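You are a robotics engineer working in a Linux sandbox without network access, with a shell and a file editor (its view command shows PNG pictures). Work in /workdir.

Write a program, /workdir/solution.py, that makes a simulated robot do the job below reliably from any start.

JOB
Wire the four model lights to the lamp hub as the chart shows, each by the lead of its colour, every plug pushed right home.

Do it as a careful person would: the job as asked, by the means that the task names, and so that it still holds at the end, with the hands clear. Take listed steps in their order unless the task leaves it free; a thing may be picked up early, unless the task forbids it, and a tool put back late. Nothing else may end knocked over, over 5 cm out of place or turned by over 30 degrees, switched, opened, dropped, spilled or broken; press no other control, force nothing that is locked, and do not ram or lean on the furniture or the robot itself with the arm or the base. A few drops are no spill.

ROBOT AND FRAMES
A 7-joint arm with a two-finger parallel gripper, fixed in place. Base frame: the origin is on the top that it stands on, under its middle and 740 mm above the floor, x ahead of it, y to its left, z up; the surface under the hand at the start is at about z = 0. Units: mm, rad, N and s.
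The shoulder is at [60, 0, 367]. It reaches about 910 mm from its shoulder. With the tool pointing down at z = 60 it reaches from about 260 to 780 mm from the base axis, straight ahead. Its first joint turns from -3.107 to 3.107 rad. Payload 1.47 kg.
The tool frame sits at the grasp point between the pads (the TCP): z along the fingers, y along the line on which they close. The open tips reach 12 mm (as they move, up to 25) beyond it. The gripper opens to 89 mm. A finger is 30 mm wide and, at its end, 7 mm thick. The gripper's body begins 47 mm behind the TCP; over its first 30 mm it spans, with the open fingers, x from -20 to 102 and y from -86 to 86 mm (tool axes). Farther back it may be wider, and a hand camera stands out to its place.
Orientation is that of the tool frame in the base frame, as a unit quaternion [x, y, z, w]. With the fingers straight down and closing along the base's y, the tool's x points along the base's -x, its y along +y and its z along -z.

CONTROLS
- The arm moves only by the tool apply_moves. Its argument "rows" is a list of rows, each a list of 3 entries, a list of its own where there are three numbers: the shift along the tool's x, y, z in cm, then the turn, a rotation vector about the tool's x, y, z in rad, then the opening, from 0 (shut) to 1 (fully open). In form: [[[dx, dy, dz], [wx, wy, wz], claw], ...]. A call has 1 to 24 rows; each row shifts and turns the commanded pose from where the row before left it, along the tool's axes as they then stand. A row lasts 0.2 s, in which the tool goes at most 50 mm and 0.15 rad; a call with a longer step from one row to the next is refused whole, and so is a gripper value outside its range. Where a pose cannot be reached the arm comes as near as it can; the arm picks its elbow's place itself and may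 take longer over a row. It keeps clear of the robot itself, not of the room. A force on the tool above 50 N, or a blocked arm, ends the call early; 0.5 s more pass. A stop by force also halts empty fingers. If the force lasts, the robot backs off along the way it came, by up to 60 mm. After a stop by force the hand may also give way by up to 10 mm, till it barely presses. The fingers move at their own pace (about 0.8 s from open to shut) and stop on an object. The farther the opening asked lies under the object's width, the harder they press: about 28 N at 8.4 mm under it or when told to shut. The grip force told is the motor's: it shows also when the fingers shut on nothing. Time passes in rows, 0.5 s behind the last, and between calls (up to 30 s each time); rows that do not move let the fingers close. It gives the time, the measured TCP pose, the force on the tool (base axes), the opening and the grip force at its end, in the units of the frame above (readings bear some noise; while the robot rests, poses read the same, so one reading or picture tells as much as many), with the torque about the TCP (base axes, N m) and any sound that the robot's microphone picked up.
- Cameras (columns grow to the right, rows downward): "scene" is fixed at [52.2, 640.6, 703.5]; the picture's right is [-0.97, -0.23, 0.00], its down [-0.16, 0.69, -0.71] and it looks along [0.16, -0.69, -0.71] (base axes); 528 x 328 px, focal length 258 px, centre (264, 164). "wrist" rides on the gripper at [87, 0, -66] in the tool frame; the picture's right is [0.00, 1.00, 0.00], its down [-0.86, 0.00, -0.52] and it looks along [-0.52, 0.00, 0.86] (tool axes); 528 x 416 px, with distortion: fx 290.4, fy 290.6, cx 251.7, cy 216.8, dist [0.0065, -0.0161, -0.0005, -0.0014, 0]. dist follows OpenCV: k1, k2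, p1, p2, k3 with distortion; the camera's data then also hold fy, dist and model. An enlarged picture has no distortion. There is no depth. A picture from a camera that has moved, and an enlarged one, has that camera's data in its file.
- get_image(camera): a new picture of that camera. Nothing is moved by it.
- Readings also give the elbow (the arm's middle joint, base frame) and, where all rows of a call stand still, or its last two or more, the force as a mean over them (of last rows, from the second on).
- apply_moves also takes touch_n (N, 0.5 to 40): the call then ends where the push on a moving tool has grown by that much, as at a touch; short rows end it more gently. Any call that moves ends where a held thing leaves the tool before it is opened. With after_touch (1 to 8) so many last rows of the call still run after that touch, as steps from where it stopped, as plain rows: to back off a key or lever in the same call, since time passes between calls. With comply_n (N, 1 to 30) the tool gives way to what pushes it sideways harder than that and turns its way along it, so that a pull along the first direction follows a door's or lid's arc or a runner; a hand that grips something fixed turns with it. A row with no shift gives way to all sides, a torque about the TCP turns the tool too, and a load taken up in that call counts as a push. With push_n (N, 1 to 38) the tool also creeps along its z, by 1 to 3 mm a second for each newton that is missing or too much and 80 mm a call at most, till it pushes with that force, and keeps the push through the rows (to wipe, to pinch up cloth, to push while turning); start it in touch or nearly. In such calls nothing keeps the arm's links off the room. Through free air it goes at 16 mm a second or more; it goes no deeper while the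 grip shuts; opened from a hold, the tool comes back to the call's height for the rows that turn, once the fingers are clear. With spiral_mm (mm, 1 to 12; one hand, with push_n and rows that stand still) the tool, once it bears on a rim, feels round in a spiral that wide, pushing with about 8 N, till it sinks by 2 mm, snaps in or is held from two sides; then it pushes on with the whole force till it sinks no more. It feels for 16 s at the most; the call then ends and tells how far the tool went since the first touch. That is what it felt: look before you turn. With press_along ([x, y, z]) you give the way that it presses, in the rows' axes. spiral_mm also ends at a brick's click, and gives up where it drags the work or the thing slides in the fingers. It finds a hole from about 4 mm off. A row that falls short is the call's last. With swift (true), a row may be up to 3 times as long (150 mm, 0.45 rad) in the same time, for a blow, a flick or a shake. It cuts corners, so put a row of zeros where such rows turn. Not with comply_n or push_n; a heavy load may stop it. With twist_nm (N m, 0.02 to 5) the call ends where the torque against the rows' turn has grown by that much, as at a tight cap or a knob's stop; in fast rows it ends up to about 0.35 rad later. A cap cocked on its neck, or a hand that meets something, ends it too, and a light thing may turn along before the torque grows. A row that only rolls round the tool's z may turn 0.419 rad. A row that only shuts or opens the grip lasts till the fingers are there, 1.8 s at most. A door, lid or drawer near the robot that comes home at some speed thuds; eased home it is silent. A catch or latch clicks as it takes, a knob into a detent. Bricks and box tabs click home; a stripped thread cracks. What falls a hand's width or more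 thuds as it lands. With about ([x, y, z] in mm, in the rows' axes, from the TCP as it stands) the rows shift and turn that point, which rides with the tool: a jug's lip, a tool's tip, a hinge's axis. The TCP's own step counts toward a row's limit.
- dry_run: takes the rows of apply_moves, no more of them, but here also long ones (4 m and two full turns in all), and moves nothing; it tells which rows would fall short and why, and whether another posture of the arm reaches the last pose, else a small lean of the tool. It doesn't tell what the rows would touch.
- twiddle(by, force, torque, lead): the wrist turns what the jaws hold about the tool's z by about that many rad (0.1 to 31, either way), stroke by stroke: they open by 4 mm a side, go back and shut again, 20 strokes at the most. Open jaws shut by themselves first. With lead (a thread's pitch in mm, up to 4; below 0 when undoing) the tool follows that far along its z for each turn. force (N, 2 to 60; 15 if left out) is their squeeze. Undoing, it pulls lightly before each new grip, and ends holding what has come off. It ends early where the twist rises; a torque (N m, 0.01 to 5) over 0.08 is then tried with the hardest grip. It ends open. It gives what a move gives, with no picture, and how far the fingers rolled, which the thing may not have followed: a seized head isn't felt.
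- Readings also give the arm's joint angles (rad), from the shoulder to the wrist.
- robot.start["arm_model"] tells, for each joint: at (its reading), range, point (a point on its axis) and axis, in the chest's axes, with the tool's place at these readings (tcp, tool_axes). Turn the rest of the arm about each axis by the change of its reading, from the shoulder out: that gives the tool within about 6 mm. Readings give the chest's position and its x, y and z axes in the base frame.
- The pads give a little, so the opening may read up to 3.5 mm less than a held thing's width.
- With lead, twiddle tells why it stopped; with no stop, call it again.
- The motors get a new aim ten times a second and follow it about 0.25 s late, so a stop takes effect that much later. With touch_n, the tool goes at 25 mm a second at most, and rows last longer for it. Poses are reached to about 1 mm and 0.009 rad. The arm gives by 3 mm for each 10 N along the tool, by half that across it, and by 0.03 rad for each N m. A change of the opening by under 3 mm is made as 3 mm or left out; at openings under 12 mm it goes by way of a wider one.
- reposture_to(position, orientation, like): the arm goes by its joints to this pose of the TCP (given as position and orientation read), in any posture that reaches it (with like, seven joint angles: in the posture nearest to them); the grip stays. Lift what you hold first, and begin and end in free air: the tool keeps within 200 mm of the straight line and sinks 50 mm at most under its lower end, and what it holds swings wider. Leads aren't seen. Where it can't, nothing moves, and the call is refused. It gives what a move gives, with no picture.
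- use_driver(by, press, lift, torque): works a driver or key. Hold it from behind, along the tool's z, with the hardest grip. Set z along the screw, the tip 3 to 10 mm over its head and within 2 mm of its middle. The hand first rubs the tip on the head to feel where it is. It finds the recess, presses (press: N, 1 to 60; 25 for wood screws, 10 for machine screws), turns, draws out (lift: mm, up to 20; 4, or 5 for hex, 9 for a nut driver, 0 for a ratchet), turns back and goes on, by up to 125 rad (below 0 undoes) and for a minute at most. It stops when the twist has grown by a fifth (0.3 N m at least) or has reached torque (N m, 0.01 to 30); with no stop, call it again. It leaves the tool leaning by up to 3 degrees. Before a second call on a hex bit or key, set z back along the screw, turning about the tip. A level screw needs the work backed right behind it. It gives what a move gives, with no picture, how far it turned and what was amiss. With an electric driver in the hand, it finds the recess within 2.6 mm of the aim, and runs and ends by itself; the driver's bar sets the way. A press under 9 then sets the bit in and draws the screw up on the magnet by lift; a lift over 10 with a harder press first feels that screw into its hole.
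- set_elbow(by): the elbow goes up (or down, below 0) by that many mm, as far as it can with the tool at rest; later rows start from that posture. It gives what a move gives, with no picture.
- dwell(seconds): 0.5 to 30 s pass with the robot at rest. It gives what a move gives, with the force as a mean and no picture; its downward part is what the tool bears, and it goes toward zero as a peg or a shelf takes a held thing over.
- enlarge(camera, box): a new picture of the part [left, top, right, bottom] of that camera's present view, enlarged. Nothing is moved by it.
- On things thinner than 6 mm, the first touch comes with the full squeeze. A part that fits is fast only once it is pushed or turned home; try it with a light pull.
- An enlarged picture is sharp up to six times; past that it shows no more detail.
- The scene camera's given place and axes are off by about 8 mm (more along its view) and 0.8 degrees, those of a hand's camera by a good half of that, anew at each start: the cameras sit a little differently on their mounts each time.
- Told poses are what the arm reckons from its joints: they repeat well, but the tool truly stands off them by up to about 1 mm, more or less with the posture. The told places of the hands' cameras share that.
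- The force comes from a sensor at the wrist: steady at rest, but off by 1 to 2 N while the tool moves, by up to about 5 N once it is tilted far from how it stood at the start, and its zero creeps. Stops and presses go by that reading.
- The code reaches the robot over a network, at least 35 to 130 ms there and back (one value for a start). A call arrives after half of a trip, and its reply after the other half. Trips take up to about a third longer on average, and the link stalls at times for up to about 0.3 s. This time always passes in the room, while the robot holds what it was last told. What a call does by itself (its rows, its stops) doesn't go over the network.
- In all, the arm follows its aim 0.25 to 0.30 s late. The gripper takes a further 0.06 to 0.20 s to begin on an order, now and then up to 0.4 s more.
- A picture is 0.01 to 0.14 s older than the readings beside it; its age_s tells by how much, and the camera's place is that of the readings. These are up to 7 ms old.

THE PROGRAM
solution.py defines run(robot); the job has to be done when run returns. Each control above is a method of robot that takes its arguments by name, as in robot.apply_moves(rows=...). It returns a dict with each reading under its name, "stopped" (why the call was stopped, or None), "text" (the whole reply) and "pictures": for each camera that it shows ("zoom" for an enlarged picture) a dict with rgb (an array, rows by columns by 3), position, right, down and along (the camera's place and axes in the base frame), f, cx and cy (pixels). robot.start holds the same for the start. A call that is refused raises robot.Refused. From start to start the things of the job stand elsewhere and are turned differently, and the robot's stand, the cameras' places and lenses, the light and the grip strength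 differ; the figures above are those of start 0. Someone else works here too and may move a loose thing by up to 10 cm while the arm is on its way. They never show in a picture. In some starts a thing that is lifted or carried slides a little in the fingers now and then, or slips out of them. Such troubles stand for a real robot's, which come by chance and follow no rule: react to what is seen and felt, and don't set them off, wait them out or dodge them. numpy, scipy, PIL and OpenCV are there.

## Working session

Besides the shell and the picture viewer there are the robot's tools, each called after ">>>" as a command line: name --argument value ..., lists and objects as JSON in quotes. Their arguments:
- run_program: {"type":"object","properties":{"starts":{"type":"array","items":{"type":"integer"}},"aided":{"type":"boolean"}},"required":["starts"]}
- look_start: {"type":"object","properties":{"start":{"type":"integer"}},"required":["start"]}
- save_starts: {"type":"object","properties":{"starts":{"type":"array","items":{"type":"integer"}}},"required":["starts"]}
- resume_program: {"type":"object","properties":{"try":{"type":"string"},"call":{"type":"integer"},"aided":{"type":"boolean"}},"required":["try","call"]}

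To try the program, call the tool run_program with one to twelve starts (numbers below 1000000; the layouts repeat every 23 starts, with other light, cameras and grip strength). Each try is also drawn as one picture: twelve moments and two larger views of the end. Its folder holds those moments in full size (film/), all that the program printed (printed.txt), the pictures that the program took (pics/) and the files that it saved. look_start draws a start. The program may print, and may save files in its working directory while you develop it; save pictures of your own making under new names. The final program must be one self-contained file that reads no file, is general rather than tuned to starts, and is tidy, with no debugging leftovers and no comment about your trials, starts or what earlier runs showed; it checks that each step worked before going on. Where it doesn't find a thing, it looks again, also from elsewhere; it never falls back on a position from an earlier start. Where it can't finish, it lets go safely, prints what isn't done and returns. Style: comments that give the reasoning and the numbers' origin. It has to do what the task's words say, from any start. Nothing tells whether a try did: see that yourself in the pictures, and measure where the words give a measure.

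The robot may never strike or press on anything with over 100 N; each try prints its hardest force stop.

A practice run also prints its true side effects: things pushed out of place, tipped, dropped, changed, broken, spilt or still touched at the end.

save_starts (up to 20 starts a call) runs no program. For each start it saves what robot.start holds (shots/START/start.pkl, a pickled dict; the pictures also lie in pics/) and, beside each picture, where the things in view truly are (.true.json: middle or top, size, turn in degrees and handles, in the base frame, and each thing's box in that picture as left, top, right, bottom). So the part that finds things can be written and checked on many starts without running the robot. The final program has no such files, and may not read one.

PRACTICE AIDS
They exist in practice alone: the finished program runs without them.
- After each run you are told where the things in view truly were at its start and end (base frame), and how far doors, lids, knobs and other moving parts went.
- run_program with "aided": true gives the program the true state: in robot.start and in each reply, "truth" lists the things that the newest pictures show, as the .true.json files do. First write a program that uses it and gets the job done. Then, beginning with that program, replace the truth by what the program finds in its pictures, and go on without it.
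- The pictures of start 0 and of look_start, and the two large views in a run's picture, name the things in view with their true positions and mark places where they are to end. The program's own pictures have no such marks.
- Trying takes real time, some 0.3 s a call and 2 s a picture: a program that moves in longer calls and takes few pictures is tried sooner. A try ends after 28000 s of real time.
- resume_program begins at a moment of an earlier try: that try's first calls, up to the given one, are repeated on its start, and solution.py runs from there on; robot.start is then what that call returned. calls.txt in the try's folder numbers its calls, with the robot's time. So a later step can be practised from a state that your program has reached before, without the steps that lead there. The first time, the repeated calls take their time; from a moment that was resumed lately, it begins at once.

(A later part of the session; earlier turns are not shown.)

```bash
cd /workdir && ls && wc -l src/*.py && cat dev/e3.py && cat dev/dbg.py && cat dev/mkres.py
```

```text
__pycache__
dev
mk.sh
mont.py
pics
runs
shots
solution.py
src
start0
v
   72 src/a_head.py
  105 src/b_pic.py
  194 src/c_arm.py
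  108 src/d_sockets.py
   61 src/e_chart.py
  132 src/f_plugs.py
   85 src/g_bench.py
  134 src/h_plan.py
  328 src/i_job.py
 1219 total
def run(robot):
    arm=resumed(robot,0); yaw=arm.yaw; X=heading(yaw); Y=heading(yaw+np.pi/2); B=np.c_[X,Y,UP]; hover=arm.pose.copy(); tip=np.array([3.5,0,47])
    for method in ('plain','null','comply','null'):
        arm.go(hover,step=8); arm.go(hover,step=8)
        b=arm.tcp; f0=arm.force; m0=np.array(arm.reply['moment']); tr=[]
        if method!='comply':
            side=np.zeros(3)
            for k in range(16):
                arm.nudge(-2*UP+side)
                F=arm.force-f0; M=np.array(arm.reply['moment'])-m0-np.cross(arm.axes@tip/1000,F)
                d=(arm.tcp-b)@B
                tr.append('%.1f(%.1f,%.1f):%.0f(%.0f,%.0f)M%.0f,%.0f%s'%(d[2]+11.5,d[0],d[1],F[2],F@X,F@Y,M@X*100,M@Y*100,'S' if 'snap' in arm.reply['text'] else ''))
                if method=='null': side=0.2*(F-F[2]*UP)
                if F[2]>20: break
        else:
            r=arm.note(robot.apply_moves(rows=[arm.row()]*16,push_n=20,comply_n=1,press_along=(arm.axes.T@-UP).tolist()))
            tr=[(arm.tcp-b)@B+[0,0,11.5],((arm.force-f0)@B).round(),np.degrees(arm.pose[3:]-hover[3:]).round(1),extra(r)]
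        log(method,*tr)
        for k in range(2): arm.nudge(.2*(arm.force-f0))
        for k in range(4): arm.nudge(5*UP)


import pickle
_LOG = open("log.txt", "w")
_CALLS = [0]
def log(*a):
    print(f"[{_CALLS[0]}]", *a, file=_LOG, flush=True)
    if a[0] in ("TROUBLE",): print(*a)
def extra(reply):
    return [l for l in reply['text'].split('\n') if not l.startswith(('time','position','orient','ft_f','moment','gripper_w','grasp_f','joint','elbow','chest'))]
def save(arm, bench, hues, lights):
    pickle.dump((arm.mount, arm.gains, bench.sockets, bench.front, hues, lights), open('cal.pkl', 'wb'))
    log("cal", arm.mount[:3].round(1), bench.hub.round(1), np.round(hues), lights)
np.set_printoptions(precision=2, suppress=True, linewidth=200)
class _Counted:
    def __init__(s, r): s._r = r
    def __getattr__(s, k):
        v = getattr(s._r, k)
        if k in ('start', 'Refused') or not callable(v): return v
        def f(**kw):
            _CALLS[0] += 1
            return v(**kw)
        return f
_run = run
def run(robot):
    _run(_Counted(robot))
_PICS = []
_look = Arm.look
def look(self, *a, **k):
    p = _look(self, *a, **k); p.data['n'] = len(_PICS); _PICS.append(_CALLS[0]); return p
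Arm.look = look
_fit = fit_plug
_FITS = open('fits.pkl', 'wb')
def fit_plug(pictures, hue, guess, spread, *a, **k):
    r = _fit(pictures, hue, guess, spread, *a, **k)
    import sys
    pickle.dump(dict(call=_CALLS[0], pics=[p.data['n'] for p in pictures], hue=hue, guess=guess, spread=spread, result=r, who=sys._getframe(1).f_code.co_name), _FITS); _FITS.flush()
    return r
def checkpoint(w, lead, number):
    log("==", lead, number)
    pickle.dump((w.arm.mount, w.arm.gains, w.bench.sockets, w.bench.front, w.hues, w.lights, dict(w.seated), w.aim_error, w.arm.opening), open(f'state_{_CALLS[0]}.pkl', 'wb'))
_run0 = run
def run(robot):
    pickle.dump({k: v for k, v in robot.start.items() if k != 'pictures'}, open('start.pkl', 'wb'))
    _run0(robot)
# usage: mkres.py run_dir script [state.pkl] -> solution.py that can be resumed
import sys,pickle,base64,glob,re,numpy as np
d,script=sys.argv[1:3]
n=int(re.search(r'start(\d+)',d).group(1))
sys.path.insert(0,'dev'); from util import loadpic
st=pickle.load(open('shots/0/start.pkl','rb'))
lens=loadpic(d+'/pics/000_wrist'); lens.pop('rgb')
import os
if os.path.exists(d+'/start.pkl'): st=pickle.load(open(d+'/start.pkl','rb'))
else: st=pickle.load(open(f'shots/{n}/start.pkl','rb'))
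st={k:v for k,v in st.items() if k not in('pictures','text')}; st['pictures']={'wrist':lens}
state=pickle.load(open(sys.argv[3] if len(sys.argv)>3 else d+'/cal.pkl','rb'))
blob=base64.b64encode(pickle.dumps((st,state))).decode()
code=''.join(open(f).read() for f in sorted(glob.glob('src/*.py')))+open('dev/dbg.py').read()
code+=f'''
import base64
_ST,STATE=pickle.loads(base64.b64decode("{blob}"))
_ST['pictures']['wrist']['rgb']=np.zeros((416,528,3),np.uint8)
def resumed(robot,opening=FULL_OPENING):
    r=_Counted(robot); r.start=_ST; arm=Arm(r); arm.mount,arm.gains=STATE[:2]; arm.opening=opening; arm.rest()
    return arm
'''+open(script).read()
open('solution.py','w').write(code)
```

```bash
cd /workdir && cat src/a_head.py src/b_pic.py src/c_arm.py
```

```text
"""Wire four model lights to the lamp hub as the chart shows.

The plugs lie flat and the sockets face up, so each plug has to be turned by
90 degrees in the hand's pitch: it is taken with the hand leaning far over
behind it, and stands upright once the hand leans the other way.  Where the
hand cannot lean over a plug as it lies, the plug is first taken from above,
set down in a better place, and the hand leans over with the fingers just
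parted, so that the springy lead cannot swing it away.

Everything is found with the wrist camera, whose mounting error is fitted from
several views of the sockets.  Lengths are in mm, angles in rad, forces in N.
"""
import itertools

import cv2
import numpy as np
from scipy.optimize import least_squares, linear_sum_assignment
from scipy.spatial import cKDTree
from scipy.spatial.transform import Rotation

UP = np.array([0.0, 0.0, 1.0])
DEG = np.pi / 180

# The parts, as measured in enlarged pictures.
SOCKET_Z = 28.0          # top of the hub and of the lights' bases
SOCKET_RADIUS = 9.0      # the disc round each hole
PORT_PITCH = 40.0
LABEL_AHEAD = 28.0       # a light's label, in front of its socket
CHART_BEHIND = 125.0     # the chart's foot, behind the sockets; a rough plane is enough to read it
CHART_LEAN = 20 * DEG
PLUG_HALF = 6.5          # the body is 13 mm square ...
BODY_LENGTH = 26.0       # ... and this long; a plug's origin is the middle of its front
EDGE_RADIUS = 2.0
PIN_LENGTH = 9.0
BOOT_LENGTH = 11.0
BOOT_RADII = (4.25, 2.5)
CORD_RADIUS = 1.6

# The robot.
FULL_OPENING = 88.8
CAMERA_TILT = 31 * DEG   # the lean at which the wrist camera looks straight down
LEVER = 300.0            # mm that weigh as much as one rad in the kinematics
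HIGH = 360.0             # a change of posture may sink 50 mm and must still clear the 265 mm chart


class Trouble(Exception):
    """A step did not work; the caller tries again or gives up."""


def unit(v):
    return np.asarray(v, float) / np.linalg.norm(v)


def heading(angle):
    """Level unit vector(s) at that angle from the base's x."""
    angle = np.asarray(angle, float)
    return np.stack([np.cos(angle), np.sin(angle), np.zeros_like(angle)], -1)


def bearing(v):
    v = np.asarray(v, float)
    return np.arctan2(v[..., 1], v[..., 0])


def wrapped(angle):
    return (angle + np.pi) % (2 * np.pi) - np.pi


def at_height(point, z):
    return np.array([point[0], point[1], z], float)


# --------------------------------------------------------------------------
# Pictures
# --------------------------------------------------------------------------

class Picture:
    """A wrist picture with its camera's geometry.

    `mount` corrects the told pose of the camera (shift and rotation vector in
    the camera's own axes); `gains` make the grey table neutral.
    """

    def __init__(self, data, mount=np.zeros(6), gains=np.ones(3)):
        self.data = data
        self.rgb = (np.asarray(data["rgb"], np.float32) * gains).astype(np.float32)
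        self.f = np.array([data["f"], data.get("fy", data["f"])], float)
        self.centre = np.array([data["cx"], data["cy"]], float)
        self.dist = np.array(data.get("dist", np.zeros(5)), float)
        self.remount(mount)

    def remount(self, mount):
        told = np.column_stack([self.data[k] for k in ("right", "down", "along")])
        self.eye = np.asarray(self.data["position"], float) + told @ mount[:3]
        self.axes = told @ Rotation.from_rotvec(mount[3:]).as_matrix()

    def project(self, points):
        d = (np.asarray(points, float) - self.eye) @ self.axes
        xy = d[..., :2] / np.maximum(d[..., 2:], 1e-3)
        xy = np.clip(xy, -2, 2)      # far outside the picture the lens model folds back
        x, y = xy[..., 0], xy[..., 1]
        k1, k2, p1, p2, k3 = self.dist
        r = np.minimum(x * x + y * y, 2.0)
        radial = 1 + r * (k1 + r * (k2 + r * k3))
        xy = np.stack([x * radial + 2 * p1 * x * y + p2 * (r + 2 * x * x),
                       y * radial + 2 * p2 * x * y + p1 * (r + 2 * y * y)], -1)
        return self.centre + self.f * xy

    def rays(self, pixels):
        camera = np.array([[self.f[0], 0, self.centre[0]], [0, self.f[1], self.centre[1]], [0, 0, 1]])
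        pixels = np.asarray(pixels, float)
        xy = cv2.undistortPoints(pixels.reshape(-1, 1, 2), camera, self.dist).reshape(pixels.shape)
        return np.concatenate([xy, np.ones_like(xy[..., :1])], -1) @ self.axes.T

    def on_plane(self, pixels, point, normal=UP):
        rays = self.rays(pixels)
        return self.eye + rays * ((point - self.eye) @ normal / (rays @ normal))[..., None]

    def scale(self, point):
        """Pixels per mm at that point."""
        return self.f[0] / ((np.asarray(point) - self.eye) @ self.axes[:, 2])

    def inside(self, pixels, margin=0):
        height, width = self.rgb.shape[:2]
        return ((pixels >= margin) & (pixels <= np.array([width, height]) - 1 - margin)).all(-1)

    def sample(self, pixels, layer=None):
        """Values at a 2-D array of pixel places; zero outside the picture."""
        return cv2.remap(self.rgb if layer is None else layer, np.asarray(pixels, np.float32), None,
                         cv2.INTER_LINEAR)

    def flatten(self, grid, step, layer=None):
        """The picture as it lies on a grid of points, `step` apart."""
        layer = self.rgb if layer is None else layer
        shrink = self.scale(grid[grid.shape[0] // 2, grid.shape[1] // 2]) * step
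        if shrink > 1.5:
            layer = cv2.GaussianBlur(layer, (0, 0), 0.4 * shrink)
        return self.sample(self.project(grid), layer)


def plane_grid(middle, half_width, half_height, step, right=(1, 0, 0), down=(0, 1, 0)):
    cols = np.arange(-round(half_width / step), round(half_width / step) + 1) * step
    rows = np.arange(-round(half_height / step), round(half_height / step) + 1) * step
    return middle + cols[None, :, None] * np.array(right) + rows[:, None, None] * np.array(down)


def grey_gains(rgb):
    """Channel gains that take the cast off the table, the commonest pale thing in an overview."""
    pixels = np.asarray(rgb, float).reshape(-1, 3)
    top = pixels.max(1)
    pale = (np.ptp(pixels, axis=1) < 0.25 * top) & (top > 0.6 * np.median(top)) & (top < 250)
    tint = np.median(pixels[pale] / pixels[pale].mean(1, keepdims=True), 0)
    return 1 / tint


def hue_saturation_value(rgb):
    return cv2.split(cv2.cvtColor(rgb, cv2.COLOR_RGB2HSV))


def ring_mean(layer, inner, outer):
    """Mean of a layer over a ring (radii in pixels) round every pixel."""
    span = np.arange(-int(outer), int(outer) + 1)
    radius = np.hypot(*np.meshgrid(span, span))
    kernel = ((radius >= inner) & (radius <= outer)).astype(np.float32)
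    return cv2.filter2D(layer.astype(np.float32), -1, kernel / kernel.sum())


def peaks(score, least, apart):
    """Row and column of the local maxima above `least`, the best first."""
    top = cv2.dilate(score, np.ones((2 * apart + 1, 2 * apart + 1), np.uint8))
    found = []
    for place in sorted(map(tuple, np.argwhere((score >= top) & (score > least))), key=lambda p: -score[p]):
        if all(np.hypot(place[0] - r, place[1] - c) > apart for r, c in found):
            found.append(place)
    return found


# --------------------------------------------------------------------------
# The arm.  A pose is (x, y, z, yaw, lean): the fingers always close along a
# level line, the camera side faces `yaw`, and `lean` tips the fingers that way.
# --------------------------------------------------------------------------

def tool_axes(pose):
    pose = np.asarray(pose, float)
    ahead, cos, sin = heading(pose[..., 3]), np.cos(pose[..., 4:]), np.sin(pose[..., 4:])
    x, z = ahead * cos + UP * sin, ahead * sin - UP * cos
    return np.stack([x, np.cross(z, x), z], -1)


def pose_with(in_tool, place, yaw, lean):
    """The pose(s) that bring a point of the hand to `place`."""
    place = np.asarray(place, float)
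    shape = np.broadcast_shapes(place.shape[:-1], np.shape(yaw), np.shape(lean))
    pose = np.zeros(shape + (5,))
    pose[..., 3], pose[..., 4] = yaw, lean
    pose[..., :3] = place - (tool_axes(pose) @ np.asarray(in_tool, float)[..., None])[..., 0]
    return pose


def shifted(pose, by):
    return pose + np.concatenate([by, np.zeros(np.shape(by)[:-1] + (2,))], -1)


def in_steps(start, waypoints, mm, rad):
    """Poses along straight pieces, at most that far apart (also for a batch of paths)."""
    for end in waypoints:
        change = end - start
        count = max(np.linalg.norm(change[..., :3], axis=-1).max() / mm,
                    np.linalg.norm(change[..., 3:], axis=-1).max() / rad, 1)
        for part in np.linspace(0, 1, int(np.ceil(count)) + 1)[1:]:
            yield start + part * change
        start = end


class Chain:
    """The arm's kinematics, for many postures at once."""

    def __init__(self, start):
        model, chest = start["arm_model"], np.array(start["chest position"], float)
        self.points = np.array(model["point"]) + chest
        self.axes = np.array([unit(axis) for axis in model["axis"]])
        self.cross = np.cross(np.eye(3), self.axes[:, None])
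        self.zero = np.array(model["at"], float)
        self.tcp = np.array(model["tcp"]) + chest
        self.tool = Rotation.from_matrix(np.array(model["tool_axes"]).T).as_matrix()
        self.low, self.high = np.array(model["range"], float).T

    def forward(self, q):
        """TCP, tool axes, and a point and direction of each joint's axis."""
        turn, shift = np.broadcast_to(np.eye(3), (len(q), 3, 3)), np.zeros((len(q), 3))
        points, axes = np.empty((2, len(q), 7, 3))
        for j, angle in enumerate((q - self.zero).T[..., None, None]):
            points[:, j], axes[:, j] = turn @ self.points[j] + shift, turn @ self.axes[j]
            cross = self.cross[j]
            turn = turn @ (np.eye(3) + np.sin(angle) * cross + (1 - np.cos(angle)) * (cross @ cross))
            shift = points[:, j] - turn @ self.points[j]
        return turn @ self.tcp + shift, turn @ self.tool, points, axes

    def toward(self, q, pose, third=None):
        """The least change of the joints toward a pose, as the robot's controller takes it,
        and the miss before it.  `third` asks for an angle of joint 3, which swings the elbow."""
        tcp, tool, points, axes = self.forward(q)
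        turn = Rotation.from_matrix(tool_axes(pose) @ tool.transpose(0, 2, 1)).as_rotvec()
        miss = np.hstack([(pose[..., :3] - tcp) / LEVER, turn])
        jacobian = np.concatenate([np.cross(axes, tcp[:, None] - points) / LEVER, axes], -1)
        if third is not None:
            miss = np.column_stack([miss, third - q[:, 2]])
            jacobian = np.concatenate([jacobian, np.broadcast_to(np.eye(7)[:, 2:3], (len(q), 7, 1))], -1)
        normal = jacobian.transpose(0, 2, 1) @ jacobian + 2e-4 * np.eye(miss.shape[1])
        change = (jacobian @ np.linalg.solve(normal, miss[..., None]))[..., 0]
        change *= 0.4 / np.maximum(np.abs(change).max(1, keepdims=True), 0.4)
        return change, LEVER * np.linalg.norm(miss[:, :6], axis=1)

    def margin(self, q):
        return np.minimum(q - self.low, self.high - q).min(-1)

    def postures(self, pose, thirds=(0, -0.4, 0.4, -0.8, 0.8)):
        """Elbow-up postures that reach a pose, the least swung first."""
        thirds = np.array(thirds, float)
        azimuth = bearing(pose[:3] - self.points[0])
        q = np.tile([azimuth, 0, 0, 1.5, 0, 1.5, wrapped(azimuth - pose[3])], (len(thirds), 1))
        for _ in range(40):
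            change, miss = self.toward(q, pose, thirds)
            q = q + change
        q[:, 6] = wrapped(q[:, 6])
        return q[(miss < 0.5) & (self.margin(q) > 0.05)]


class Arm:
    """Moves and pictures."""

    def __init__(self, robot):
        self.robot = robot
        self.chain = Chain(robot.start)
        self.mount, self.gains = np.zeros(6), np.ones(3)
        self.yaw, self.opening = 0.0, FULL_OPENING
        self.note(robot.start)
        self.lens = dict(robot.start["pictures"]["wrist"])
        self.camera_place = self.axes.T @ (np.array(self.lens["position"]) - self.tcp)
        self.camera_axes = {k: self.axes.T @ np.array(self.lens[k]) for k in ("right", "down", "along")}

    def note(self, reply):
        self.reply = reply
        self.tcp = np.array(reply["position"], float)
        self.axes = Rotation.from_quat(reply["orientation"]).as_matrix()
        self.force = np.array(reply["ft_force"], float)
        self.width = reply["gripper_width"]
        self.joints = np.array(reply["joint angles"], float)
        self.yaw += wrapped(bearing(self.axes[:, 1]) + np.pi / 2 - self.yaw)
        lean = np.arctan2(self.axes[:, 2] @ heading(self.yaw), -self.axes[2, 2])
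        self.pose = np.array([*self.tcp, self.yaw, lean])
        return reply

    def row(self, shift=(0, 0, 0), turn=(0, 0, 0)):
        return [[float(v) / 10 for v in shift], [float(v) for v in turn], self.opening / FULL_OPENING]

    def move(self, *waypoints, step=40.0, **options):
        """Go through the waypoints; False if something stopped the arm."""
        poses = list(in_steps(self.pose, waypoints, step, min(0.13, step / 200)))
        poses.append(poses[-1])      # a row at rest lets the arm settle
        for first in range(0, len(poses), 24):
            rows, tcp, axes = [], self.tcp, self.axes
            for pose in poses[first:first + 24]:
                turn = Rotation.from_matrix(axes.T @ tool_axes(pose)).as_rotvec()
                rows.append(self.row(axes.T @ (pose[:3] - tcp), turn))
                tcp, axes = pose[:3], tool_axes(pose)
            self.yaw = pose[3]
            if self.note(self.robot.apply_moves(rows=rows, **options))["stopped"]:
                return False
            if np.linalg.norm(self.tcp - tcp) > 8 or np.abs(self.axes - axes).max() > 0.06:
                raise Trouble("the arm fell short of a pose")
        return True

    def go(self, *waypoints, **options):
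        """A move that should meet nothing."""
        if not self.move(*waypoints, **options):
            raise Trouble(f"a move was {self.reply['stopped']}")

    def nudge(self, shift):
        """Shift the commanded pose, which under load lies beyond the measured one."""
        self.note(self.robot.apply_moves(rows=[self.row(self.axes.T @ shift / 2)] * 2))

    def grip(self, opening):
        self.opening = float(opening)
        self.note(self.robot.apply_moves(rows=[self.row()]))

    def rest(self, seconds=0.5):
        self.note(self.robot.dwell(seconds=seconds))

    def fly(self, pose, posture=None):
        """Take the empty hand to a high pose, by the joints."""
        if posture is None:
            postures = self.chain.postures(pose)
            if not len(postures):
                raise Trouble("a pose is out of reach")
            posture = postures[0]
        if self.tcp[2] < HIGH - 5:
            self.go(shifted(self.pose, (HIGH - self.tcp[2]) * UP))
        self.yaw = pose[3]      # yaw is counted on past a half turn, so that routes say which way round
        try:
            self.note(self.robot.reposture_to(
                position=pose[:3].tolist(), like=posture.tolist(),
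                orientation=Rotation.from_matrix(tool_axes(pose)).as_quat().tolist()))
        except self.robot.Refused as refusal:
            raise Trouble(f"a change of posture was refused: {refusal}")
        self.rest()

    def viewpoint(self, target, distance, yaw, lean):
        """The pose from which the camera sees `target` in the middle of its picture."""
        return pose_with(self.camera_place + distance * self.camera_axes["along"], target, yaw, lean)

    def outlook(self):
        """The camera's present geometry, without taking a picture."""
        told = {k: self.axes @ axis for k, axis in self.camera_axes.items()}
        return Picture({**self.lens, **told, "position": self.tcp + self.axes @ self.camera_place}, self.mount)

    def look(self, points=None, border=0.0):
        """A wrist picture; with `points`, one enlarged to show them and `border` mm round them."""
        if points is None:
            data = self.robot.get_image(camera="wrist")["pictures"]["wrist"]
        else:
            view, points = self.outlook(), np.reshape(points, (-1, 3))
            pixels, size = view.project(points), np.array(view.rgb.shape[1::-1])
            need = np.ptp(pixels, axis=0) + 2 * border * view.scale(points).max()
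            box = size * np.clip((need / size).max(), 1 / 6, 1)
            corner = np.clip((pixels.min(0) + pixels.max(0) - box) / 2, 0, size - box)
            box = [int(v) for v in (*corner, *(corner + box))]
            data = self.robot.enlarge(camera="wrist", box=box)["pictures"]["zoom"]
        return Picture(data, self.mount, self.gains)
```

```bash
cd /workdir && cat src/i_job.py
```

```text
# --------------------------------------------------------------------------
# The job
# --------------------------------------------------------------------------

CAGE = 18.0       # an opening that lets a plug lie still but not swing round
STRADDLE = 26.0
PUSH = 26.0       # a plug begins to slide in the fingers at about 27 N
RIGID = (0.05, 3, 10, 0.005, 0.002)      # a fit's spread when a plug's distance and lean are known


def high_view(arm, target, yaw, lean):
    """A pose at the safe height from which the camera looks at the target."""
    near, far = (arm.viewpoint(target, distance, yaw, lean) for distance in (0, 1))
    return arm.viewpoint(target, (HIGH - near[2]) / (far[2] - near[2]), yaw, lean)


def find_row(arm):
    """Look down on the table from several places until the hub and the lights beside it are seen."""
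    for azimuth, radius in ((20, 500), (0, 450), (50, 500), (-30, 500), (85, 450), (-65, 450)):
        try:
            arm.fly(arm.viewpoint(radius * heading(azimuth * DEG), 600, (azimuth + 90) * DEG, CAMERA_TILT))
        except Trouble:
            continue
        picture = arm.look()
        arm.gains = grey_gains(picture.data["rgb"])
        picture = Picture(picture.data, arm.mount, arm.gains)
        ports = find_ports(picture)
        if ports is not None:
            square = np.cross(unit(ports[-1] - ports[0]), UP)
            counts = [len(find_lights(picture, side * square)) for side in (1, -1)]
            if counts[0] != counts[1]:
                yield ports.mean(0), square if counts[0] > counts[1] else -square


def survey(arm, hub, front):
    """Measure the sockets and the camera's mounting, and read the chart.
    Gives the bench, and for each port its lead's hue and the number of its light's socket."""
    yaw, right = bearing(front), np.cross(UP, front)
    arm.fly(high_view(arm, hub + 20 * front, yaw, CAMERA_TILT))
    pictures = [arm.look()]
    ports, lights = find_ports(pictures[0]), find_lights(pictures[0], front)
    if ports is None or len(lights) != len(ports):
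        raise Trouble("not all the sockets are in view")
    sockets = np.array([*sorted(ports, key=right.dot), *sorted(lights, key=right.dot)])
    labels = [arm.look(socket + 10 * front, 45) for socket in sockets[4:]]
    # Turns about two axes tell the camera's offset from the sockets' places.
    for turn, lean in ((0, 0), (50, 20), (0, -15), (-90, 5), (180, 31), (180, 55)):
        pose = high_view(arm, hub, yaw + turn * DEG, lean * DEG)
        if len(arm.chain.postures(pose)):
            arm.fly(pose)
            pictures.append(arm.look())
    arm.mount, sockets = calibrate(pictures + labels, sockets, arm.mount)
    bench = Bench(sockets, heading(bearing(sockets[3] - sockets[0]) - np.pi / 2))
    names = [label_print(picture, socket, bench.front) for picture, socket in zip(labels, sockets[4:])]
    arm.fly(arm.viewpoint(bench.spot(0, -170, 220), 430, yaw, -14 * DEG))
    hues, lights = read_chart(arm.look(bench.spot(np.array([-330, 330]), -160, 130)), bench.hub, bench.front, names)
    return bench, hues, 4 + lights


class Wiring:
    """Puts plugs into sockets, one at a time."""

    def __init__(self, arm, bench, hues, lights):
        self.arm, self.bench, self.hues, self.lights = arm, bench, hues, lights
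        self.seated = {}             # socket number: the yaw of the plug in it
        self.aim_error = 0.0         # along the camera's view, as felt at the last socket
        self.way_back = []           # poses that lead a held plug back to the table

    # ---- finding the loose plugs

    def overview(self, across=0):
        arm, bench = self.arm, self.bench
        arm.fly(high_view(arm, bench.spot(across, 110, SOCKET_Z), bearing(bench.front), CAMERA_TILT))
        return arm.look()

    def loose_plugs(self, picture, lead):
        """The lying plugs of a lead, each confirmed in an enlarged picture; the handiest first."""
        bench, hue, found = self.bench, self.hues[lead], []
        wanted = sum(n not in self.seated for n in (lead, self.lights[lead]))
        for guess in spot_plugs(picture, hue, bench.spot(0, 100, PLUG_HALF), 450):
            middle = along_plug(guess, -BODY_LENGTH / 2)
            if bench.ahead(middle) < -CHART_BEHIND or len(found) == wanted:
                continue
            close = self.arm.look(middle, 50)
            plug, share = fit_plug([close], hue, guess, (10, 15, 15, 1, 0.1))
            standing = [np.linalg.norm(plug[:2] - bench.sockets[n][:2]) < 25 for n in self.seated]
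            if share > 0.55 and not any(standing):
                under_fingers = plane_grid(along_plug(plug, -BODY_LENGTH / 2), 17, 22, 1,
                                           heading(plug[3]), heading(plug[3] + np.pi / 2))
                colours = close.sample(close.project(under_fingers))
                crowding = sum((lead_layer(colours, other) > 0.15).mean() for other in self.hues if other != hue)
                log("loose", plug[:3].round(), np.degrees(plug[3:]).round(), round(share, 2), round(crowding, 2))
                found.append((20 * crowding + bench.ahead(plug) / 200 - share, plug))
        return [plug for _, plug in sorted(found, key=lambda f: f[0])]

    def litter(self, picture, plug, lead):
        """Points of the table covered by leads, except for the end that is about to be moved."""
        grid = plane_grid(self.bench.spot(0, 130, 3), 420, 130, 2, self.bench.right, self.bench.front)
        points = [self.bench.sockets]
        for n, hue in enumerate(self.hues):
            covered = grid[picture.sample(picture.project(grid), lead_layer(picture.rgb, hue)) > 0.08]
            if n == lead:
                covered = covered[np.linalg.norm(covered - along_plug(plug, -35), axis=1) > 48]
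            points.append(covered)
        return np.vstack(points)

    # ---- the first grip, from above

    def pick(self, lead, plug, top, posture):
        arm, hue = self.arm, self.hues[lead]
        arm.grip(STRADDLE)
        arm.fly(top, posture)
        arm.go(shifted(from_above(plug), 150 * UP))
        # Someone may have moved the lead while the arm was on its way.
        far = arm.look(along_plug(plug, -BODY_LENGTH / 2), 55)
        near_by = [p for p in spot_plugs(far, hue, along_plug(plug, -BODY_LENGTH / 2), 45)
                   if np.linalg.norm(p[:2] - plug[:2]) < 20 and abs(wrapped(p[3] - plug[3])) < 0.5]
        if not near_by:
            raise Trouble("the plug is no longer where it was")
        guess = np.r_[near_by[0][:3], plug[3] + wrapped(near_by[0][3] - plug[3]), LYING]
        plug, _ = fit_plug([far], hue, guess, (10, 15, 15, 1, 0.1))
        arm.go(shifted(from_above(plug), 50 * UP))
        near = arm.look(along_plug(plug, -BODY_LENGTH / 2), 30)
        plug, share = fit_plug([far, near], hue, plug, (10, 10, 10, 1, 0.2))
        log("pick", plug[:3].round(1), np.degrees(plug[3:]).round(), round(share, 2))
        if share < 0.55:
            raise Trouble("the plug is not clearly seen")
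        grasp = from_above(plug)
        arm.go(shifted(grasp, 16 * UP))
        if not arm.move(grasp, step=3, touch_n=4):
            raise Trouble("a finger came down on something")
        self.clasp()
        self.way_back = [arm.pose]

    def clasp(self):
        self.arm.grip(0)
        if not 10.5 < self.arm.width < 14.5:
            raise Trouble(f"the fingers shut to {self.arm.width:.1f} mm, not on a plug")

    def holding(self):
        return self.arm.opening == 0 and self.arm.width > 9

    def carry(self, *waypoints, tethered=False):
        """Move a held plug.  If the lead's other end is seated, go slowly and stop when the cord pulls."""
        for pose in waypoints:
            self.way_back.append(self.arm.pose)
            self.arm.go(pose, step=25, **({"touch_n": 8} if tethered else {}))
            if not self.holding():
                raise Trouble("the plug slipped out of the fingers")

    # ---- the second grip, leaning over

    def regrip(self, lead, staged, tethered):
        """Set the held plug down and take it anew with the hand leaning over; gives the hold."""
        arm, hue = self.arm, self.hues[lead]
        way = way_to_stage(arm.pose, staged)
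        self.carry(*way, tethered=tethered)
        self.way_back = [arm.pose]
        arm.move(shifted(way[-1], -9 * UP), step=1.2, touch_n=2)
        down = (arm.tcp[2] - from_above(staged)[2]).round(1)
        arm.grip(CAGE)
        arm.go(*(leaning_over(staged, lean, 2.5) for lean in np.linspace(0, OVER, 7)), step=20)
        plug = staged
        for _ in range(3):
            plug = self.between_fingers(arm.look(along_plug(plug, -BODY_LENGTH / 2), 32), hue, plug)
            hand = leaning_over(np.r_[plug[:2], staged[2:]], OVER, 2.5)
            log("caged", down, (tool_axes(staged).T @ (plug[:3] - staged[:3])).round(1), np.degrees(plug[3:] - staged[3:]).round())
            if abs((hand[:3] - arm.tcp) @ heading(arm.yaw)) < 1.2:
                break
            arm.go(hand, step=10)
        # The table, felt with the heel, tells the plug's distance better than its size in the picture.
        if arm.move(shifted(arm.pose, -6 * UP), step=0.8, touch_n=2):
            raise Trouble("the table was not felt")
        table = (arm.tcp + arm.axes @ HEEL)[2]
        if table > self.bench.table + 2.6:
            raise Trouble("a finger stands on a cord")
        arm.go(shifted(arm.pose, 1.0 * UP))
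        self.clasp()
        self.way_back = [arm.pose]
        plug, share = fit_plug([arm.look(along_plug(plug, -BODY_LENGTH / 2), 26)], hue,
                               np.r_[plug[:2], table + PLUG_HALF, arm.yaw, LYING], RIGID)
        hold = hold_of(arm.pose, plug)
        log("hold", round(table, 1), arm.width, hold[0].round(1), np.degrees(hold[1]).round(1), round(share, 2))
        if share < 0.5 or not well_held(hold):
            raise Trouble("the plug is badly held")
        return hold

    @staticmethod
    def between_fingers(picture, hue, guess):
        """The plug between the parted fingers; it may have slid along."""
        fits = [fit_plug([picture], hue, shifted(guess, slide * heading(guess[3])), (0.5, 5, 10, 0.3, 0.02))
                for slide in (0, -8, 8, -16, 16)]
        plug, share = max(fits, key=lambda fit: fit[1])
        if share < 0.5:
            raise Trouble("the plug is not seen between the fingers")
        return plug

    # ---- into the socket

    def sight(self, lead, number, hold, yaw):
        """Come down toward a socket, measuring it and the held plug with the same camera pose,
        so that the arm's and the camera's errors drop out.  Gives the socket and the hold."""
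        arm, socket, sightings = self.arm, self.bench.sockets[number], []
        for height in (80, 45, 20):
            self.carry(pose_with(hold[0], socket + height * UP, yaw, -hold[1]))
            held = np.r_[arm.tcp + arm.axes @ hold[0], arm.yaw, arm.pose[4] + hold[1]]
            picture = arm.look(socket, 20) if height > 20 else arm.look([socket, along_plug(held, -32)], 12)
            pixel = socket_pixel(picture, socket, number < 4, 6)
            if pixel is not None:
                sightings.append((picture, pixel))
        if not sightings:
            raise Trouble("the socket is hidden")
        found = least_squares(lambda place: np.concatenate(
            [(p.project(place) - pixel) / p.scale(place) / 0.15 for p, pixel in sightings] + [place - socket]), socket).x
        plug, share = fit_plug([picture], self.hues[lead], held, RIGID)
        log("sight", (found - socket).round(1), len(sightings), (tool_axes(held).T @ (plug[:3] - held[:3])).round(1), round(share, 2))
        if share < 0.6 or abs(plug[2] - held[2]) > 1.2:      # it has slid in the fingers
            plug, share = fit_plug([picture], self.hues[lead], held, (2, 1, 5, 0.01, 0.05), (8, 4, 2.5, 1.5, 1))
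            log("SLID", (tool_axes(held).T @ (plug[:3] - held[:3])).round(1), np.degrees(plug[4]).round(1), round(share, 2))
        hold = hold_of(arm.pose, plug)
        if share < 0.5 or not well_held(hold):
            raise Trouble("the plug has shifted in the fingers")
        return found, hold

    def press(self, socket, hold):
        """Push the plug down in steps.  Gives how far its front still stands above the socket."""
        arm, rest, trace = self.arm, self.arm.force[2], []
        snapped = False
        for _ in range(20):
            before = arm.tcp[2]
            arm.nudge(-2 * UP)
            snapped |= "snap" in arm.reply["text"]
            push, gap = arm.force[2] - rest, (arm.tcp + arm.axes @ hold[0] - socket)[2]
            trace.append("%.1f:%.0f%s" % (gap, push, "S" * ("snap" in arm.reply["text"])))
            stuck = before - arm.tcp[2] < 0.5
            on_rim = gap > PIN_LENGTH - 2 and push > 9 and stuck
            if on_rim or (snapped and push > 14 and stuck) or push > PUSH or gap < -3:
                break
        log("press", *trace)
        # The arm gives 0.3 mm for each newton; ease off, or it would jump on when the fingers part.
        for _ in range(3):
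            if arm.force[2] - rest > 3:
                arm.nudge(0.3 * (arm.force[2] - rest - 1) * UP)
        return gap, snapped

    def insert(self, lead, number, hold, tethered):
        arm, bench = self.arm, self.bench
        cost, yaw = plan_insertion(arm.chain, bench, arm.joints[None], arm.pose[None], hold, bench.sockets[number])
        log("insert", cost.round(2), np.degrees([arm.yaw, yaw[0]]).round())
        if cost[0] > 100:
            raise Trouble("no safe way to the socket was found")
        yaw = yaw[0]
        self.carry(*way_to_socket(bench, arm.pose, hold, bench.sockets[number], yaw), tethered=tethered)
        socket, hold = self.sight(lead, number, hold, yaw)
        # The hole takes the round pin from 1.3 mm off, and the picture is least sure along its view.
        for along, across in ((0, 0), (1.6, 0), (-1.6, 0), (3.2, 0), (-3.2, 0), (0.8, 1.5), (0.8, -1.5),
                              (-0.8, 1.5), (-0.8, -1.5), (4.8, 0), (-4.8, 0)):
            aim = socket + (self.aim_error + along) * heading(yaw) + across * heading(yaw + np.pi / 2)
            hover = pose_with(hold[0], aim + (PIN_LENGTH + 2.5) * UP, yaw, -hold[1])
            arm.go(shifted(arm.pose, max(hover[2] - arm.tcp[2], 0) * UP), hover, step=8)
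            arm.go(hover)
            gap, snapped = self.press(socket, hold)
            if gap < PIN_LENGTH - 2:
                break
        else:
            raise Trouble("the pin did not find the hole")
        self.aim_error += 0.6 * along
        self.seated[number] = yaw
        bench.add(socket, 8, -8, 8, SOCKET_Z + BODY_LENGTH + BOOT_LENGTH)
        arm.grip(STRADDLE)
        arm.go(shifted(arm.pose, -45 * arm.axes[:, 2]), step=15)
        plug, share = fit_plug([arm.look(socket + 15 * UP, 28)], self.hues[lead], np.r_[socket, yaw, 0],
                               (0.5, 2, 10, 0.1, 0.05))
        log("seated", (plug[:3] - socket).round(1), round(share, 2), snapped)

    def plug_in(self, lead, number, attempt):
        bench = self.bench
        for across in (0, 200, -200):
            picture = self.overview(across)
            plugs = self.loose_plugs(picture, lead)
            if plugs:
                break
        else:
            raise Trouble("no loose plug of the lead is in view")
        plug = plugs[attempt % len(plugs)]
        tether = next((bench.sockets[n] for n in (lead, self.lights[lead]) if n in self.seated), None)
        top, posture, staged = plan_route(self.arm.chain, bench, plug, self.litter(picture, plug, lead),
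                                          bench.sockets[number], tether)
        self.pick(lead, plug, top, posture)
        hold = self.regrip(lead, staged, tether is not None)
        self.insert(lead, number, hold, tether is not None)

    def let_go(self):
        """Put a held plug back where it last lay, part the fingers and rise."""
        arm = self.arm
        if self.holding():
            for pose in self.way_back[:0:-1]:
                arm.move(pose, step=25)
            arm.move(shifted(self.way_back[0], 8 * UP), step=25)
            arm.move(self.way_back[0], step=2, touch_n=3)
        arm.grip(STRADDLE)
        arm.move(shifted(arm.pose, -40 * arm.axes[:, 2]), step=20)

    def wire(self):
        # The hub's ends go first, then the lights from the inside out: that way no finished
        # lead arches over a socket that is still empty.
        ends = [(lead, lead) for lead in range(4)]
        ends += sorted(enumerate(self.lights), key=lambda end: np.linalg.norm(self.bench.sockets[end[1]] - self.bench.hub))
        for lead, number in ends:
            for attempt in range(3):
                if number not in self.seated:
                    checkpoint(self, lead, number)
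                    try:
                        self.plug_in(lead, number, attempt)
                    except Trouble as trouble:
                        log("TROUBLE", lead, number, trouble)
                        self.arm.look()
                        self.let_go()
        self.overview()


def run(robot):
    arm = Arm(robot)
    for hub, front in find_row(arm):
        bench, hues, lights = survey(arm, hub, front)
        break
    save(arm, bench, hues, lights)
    Wiring(arm, bench, hues, lights).wire()
```

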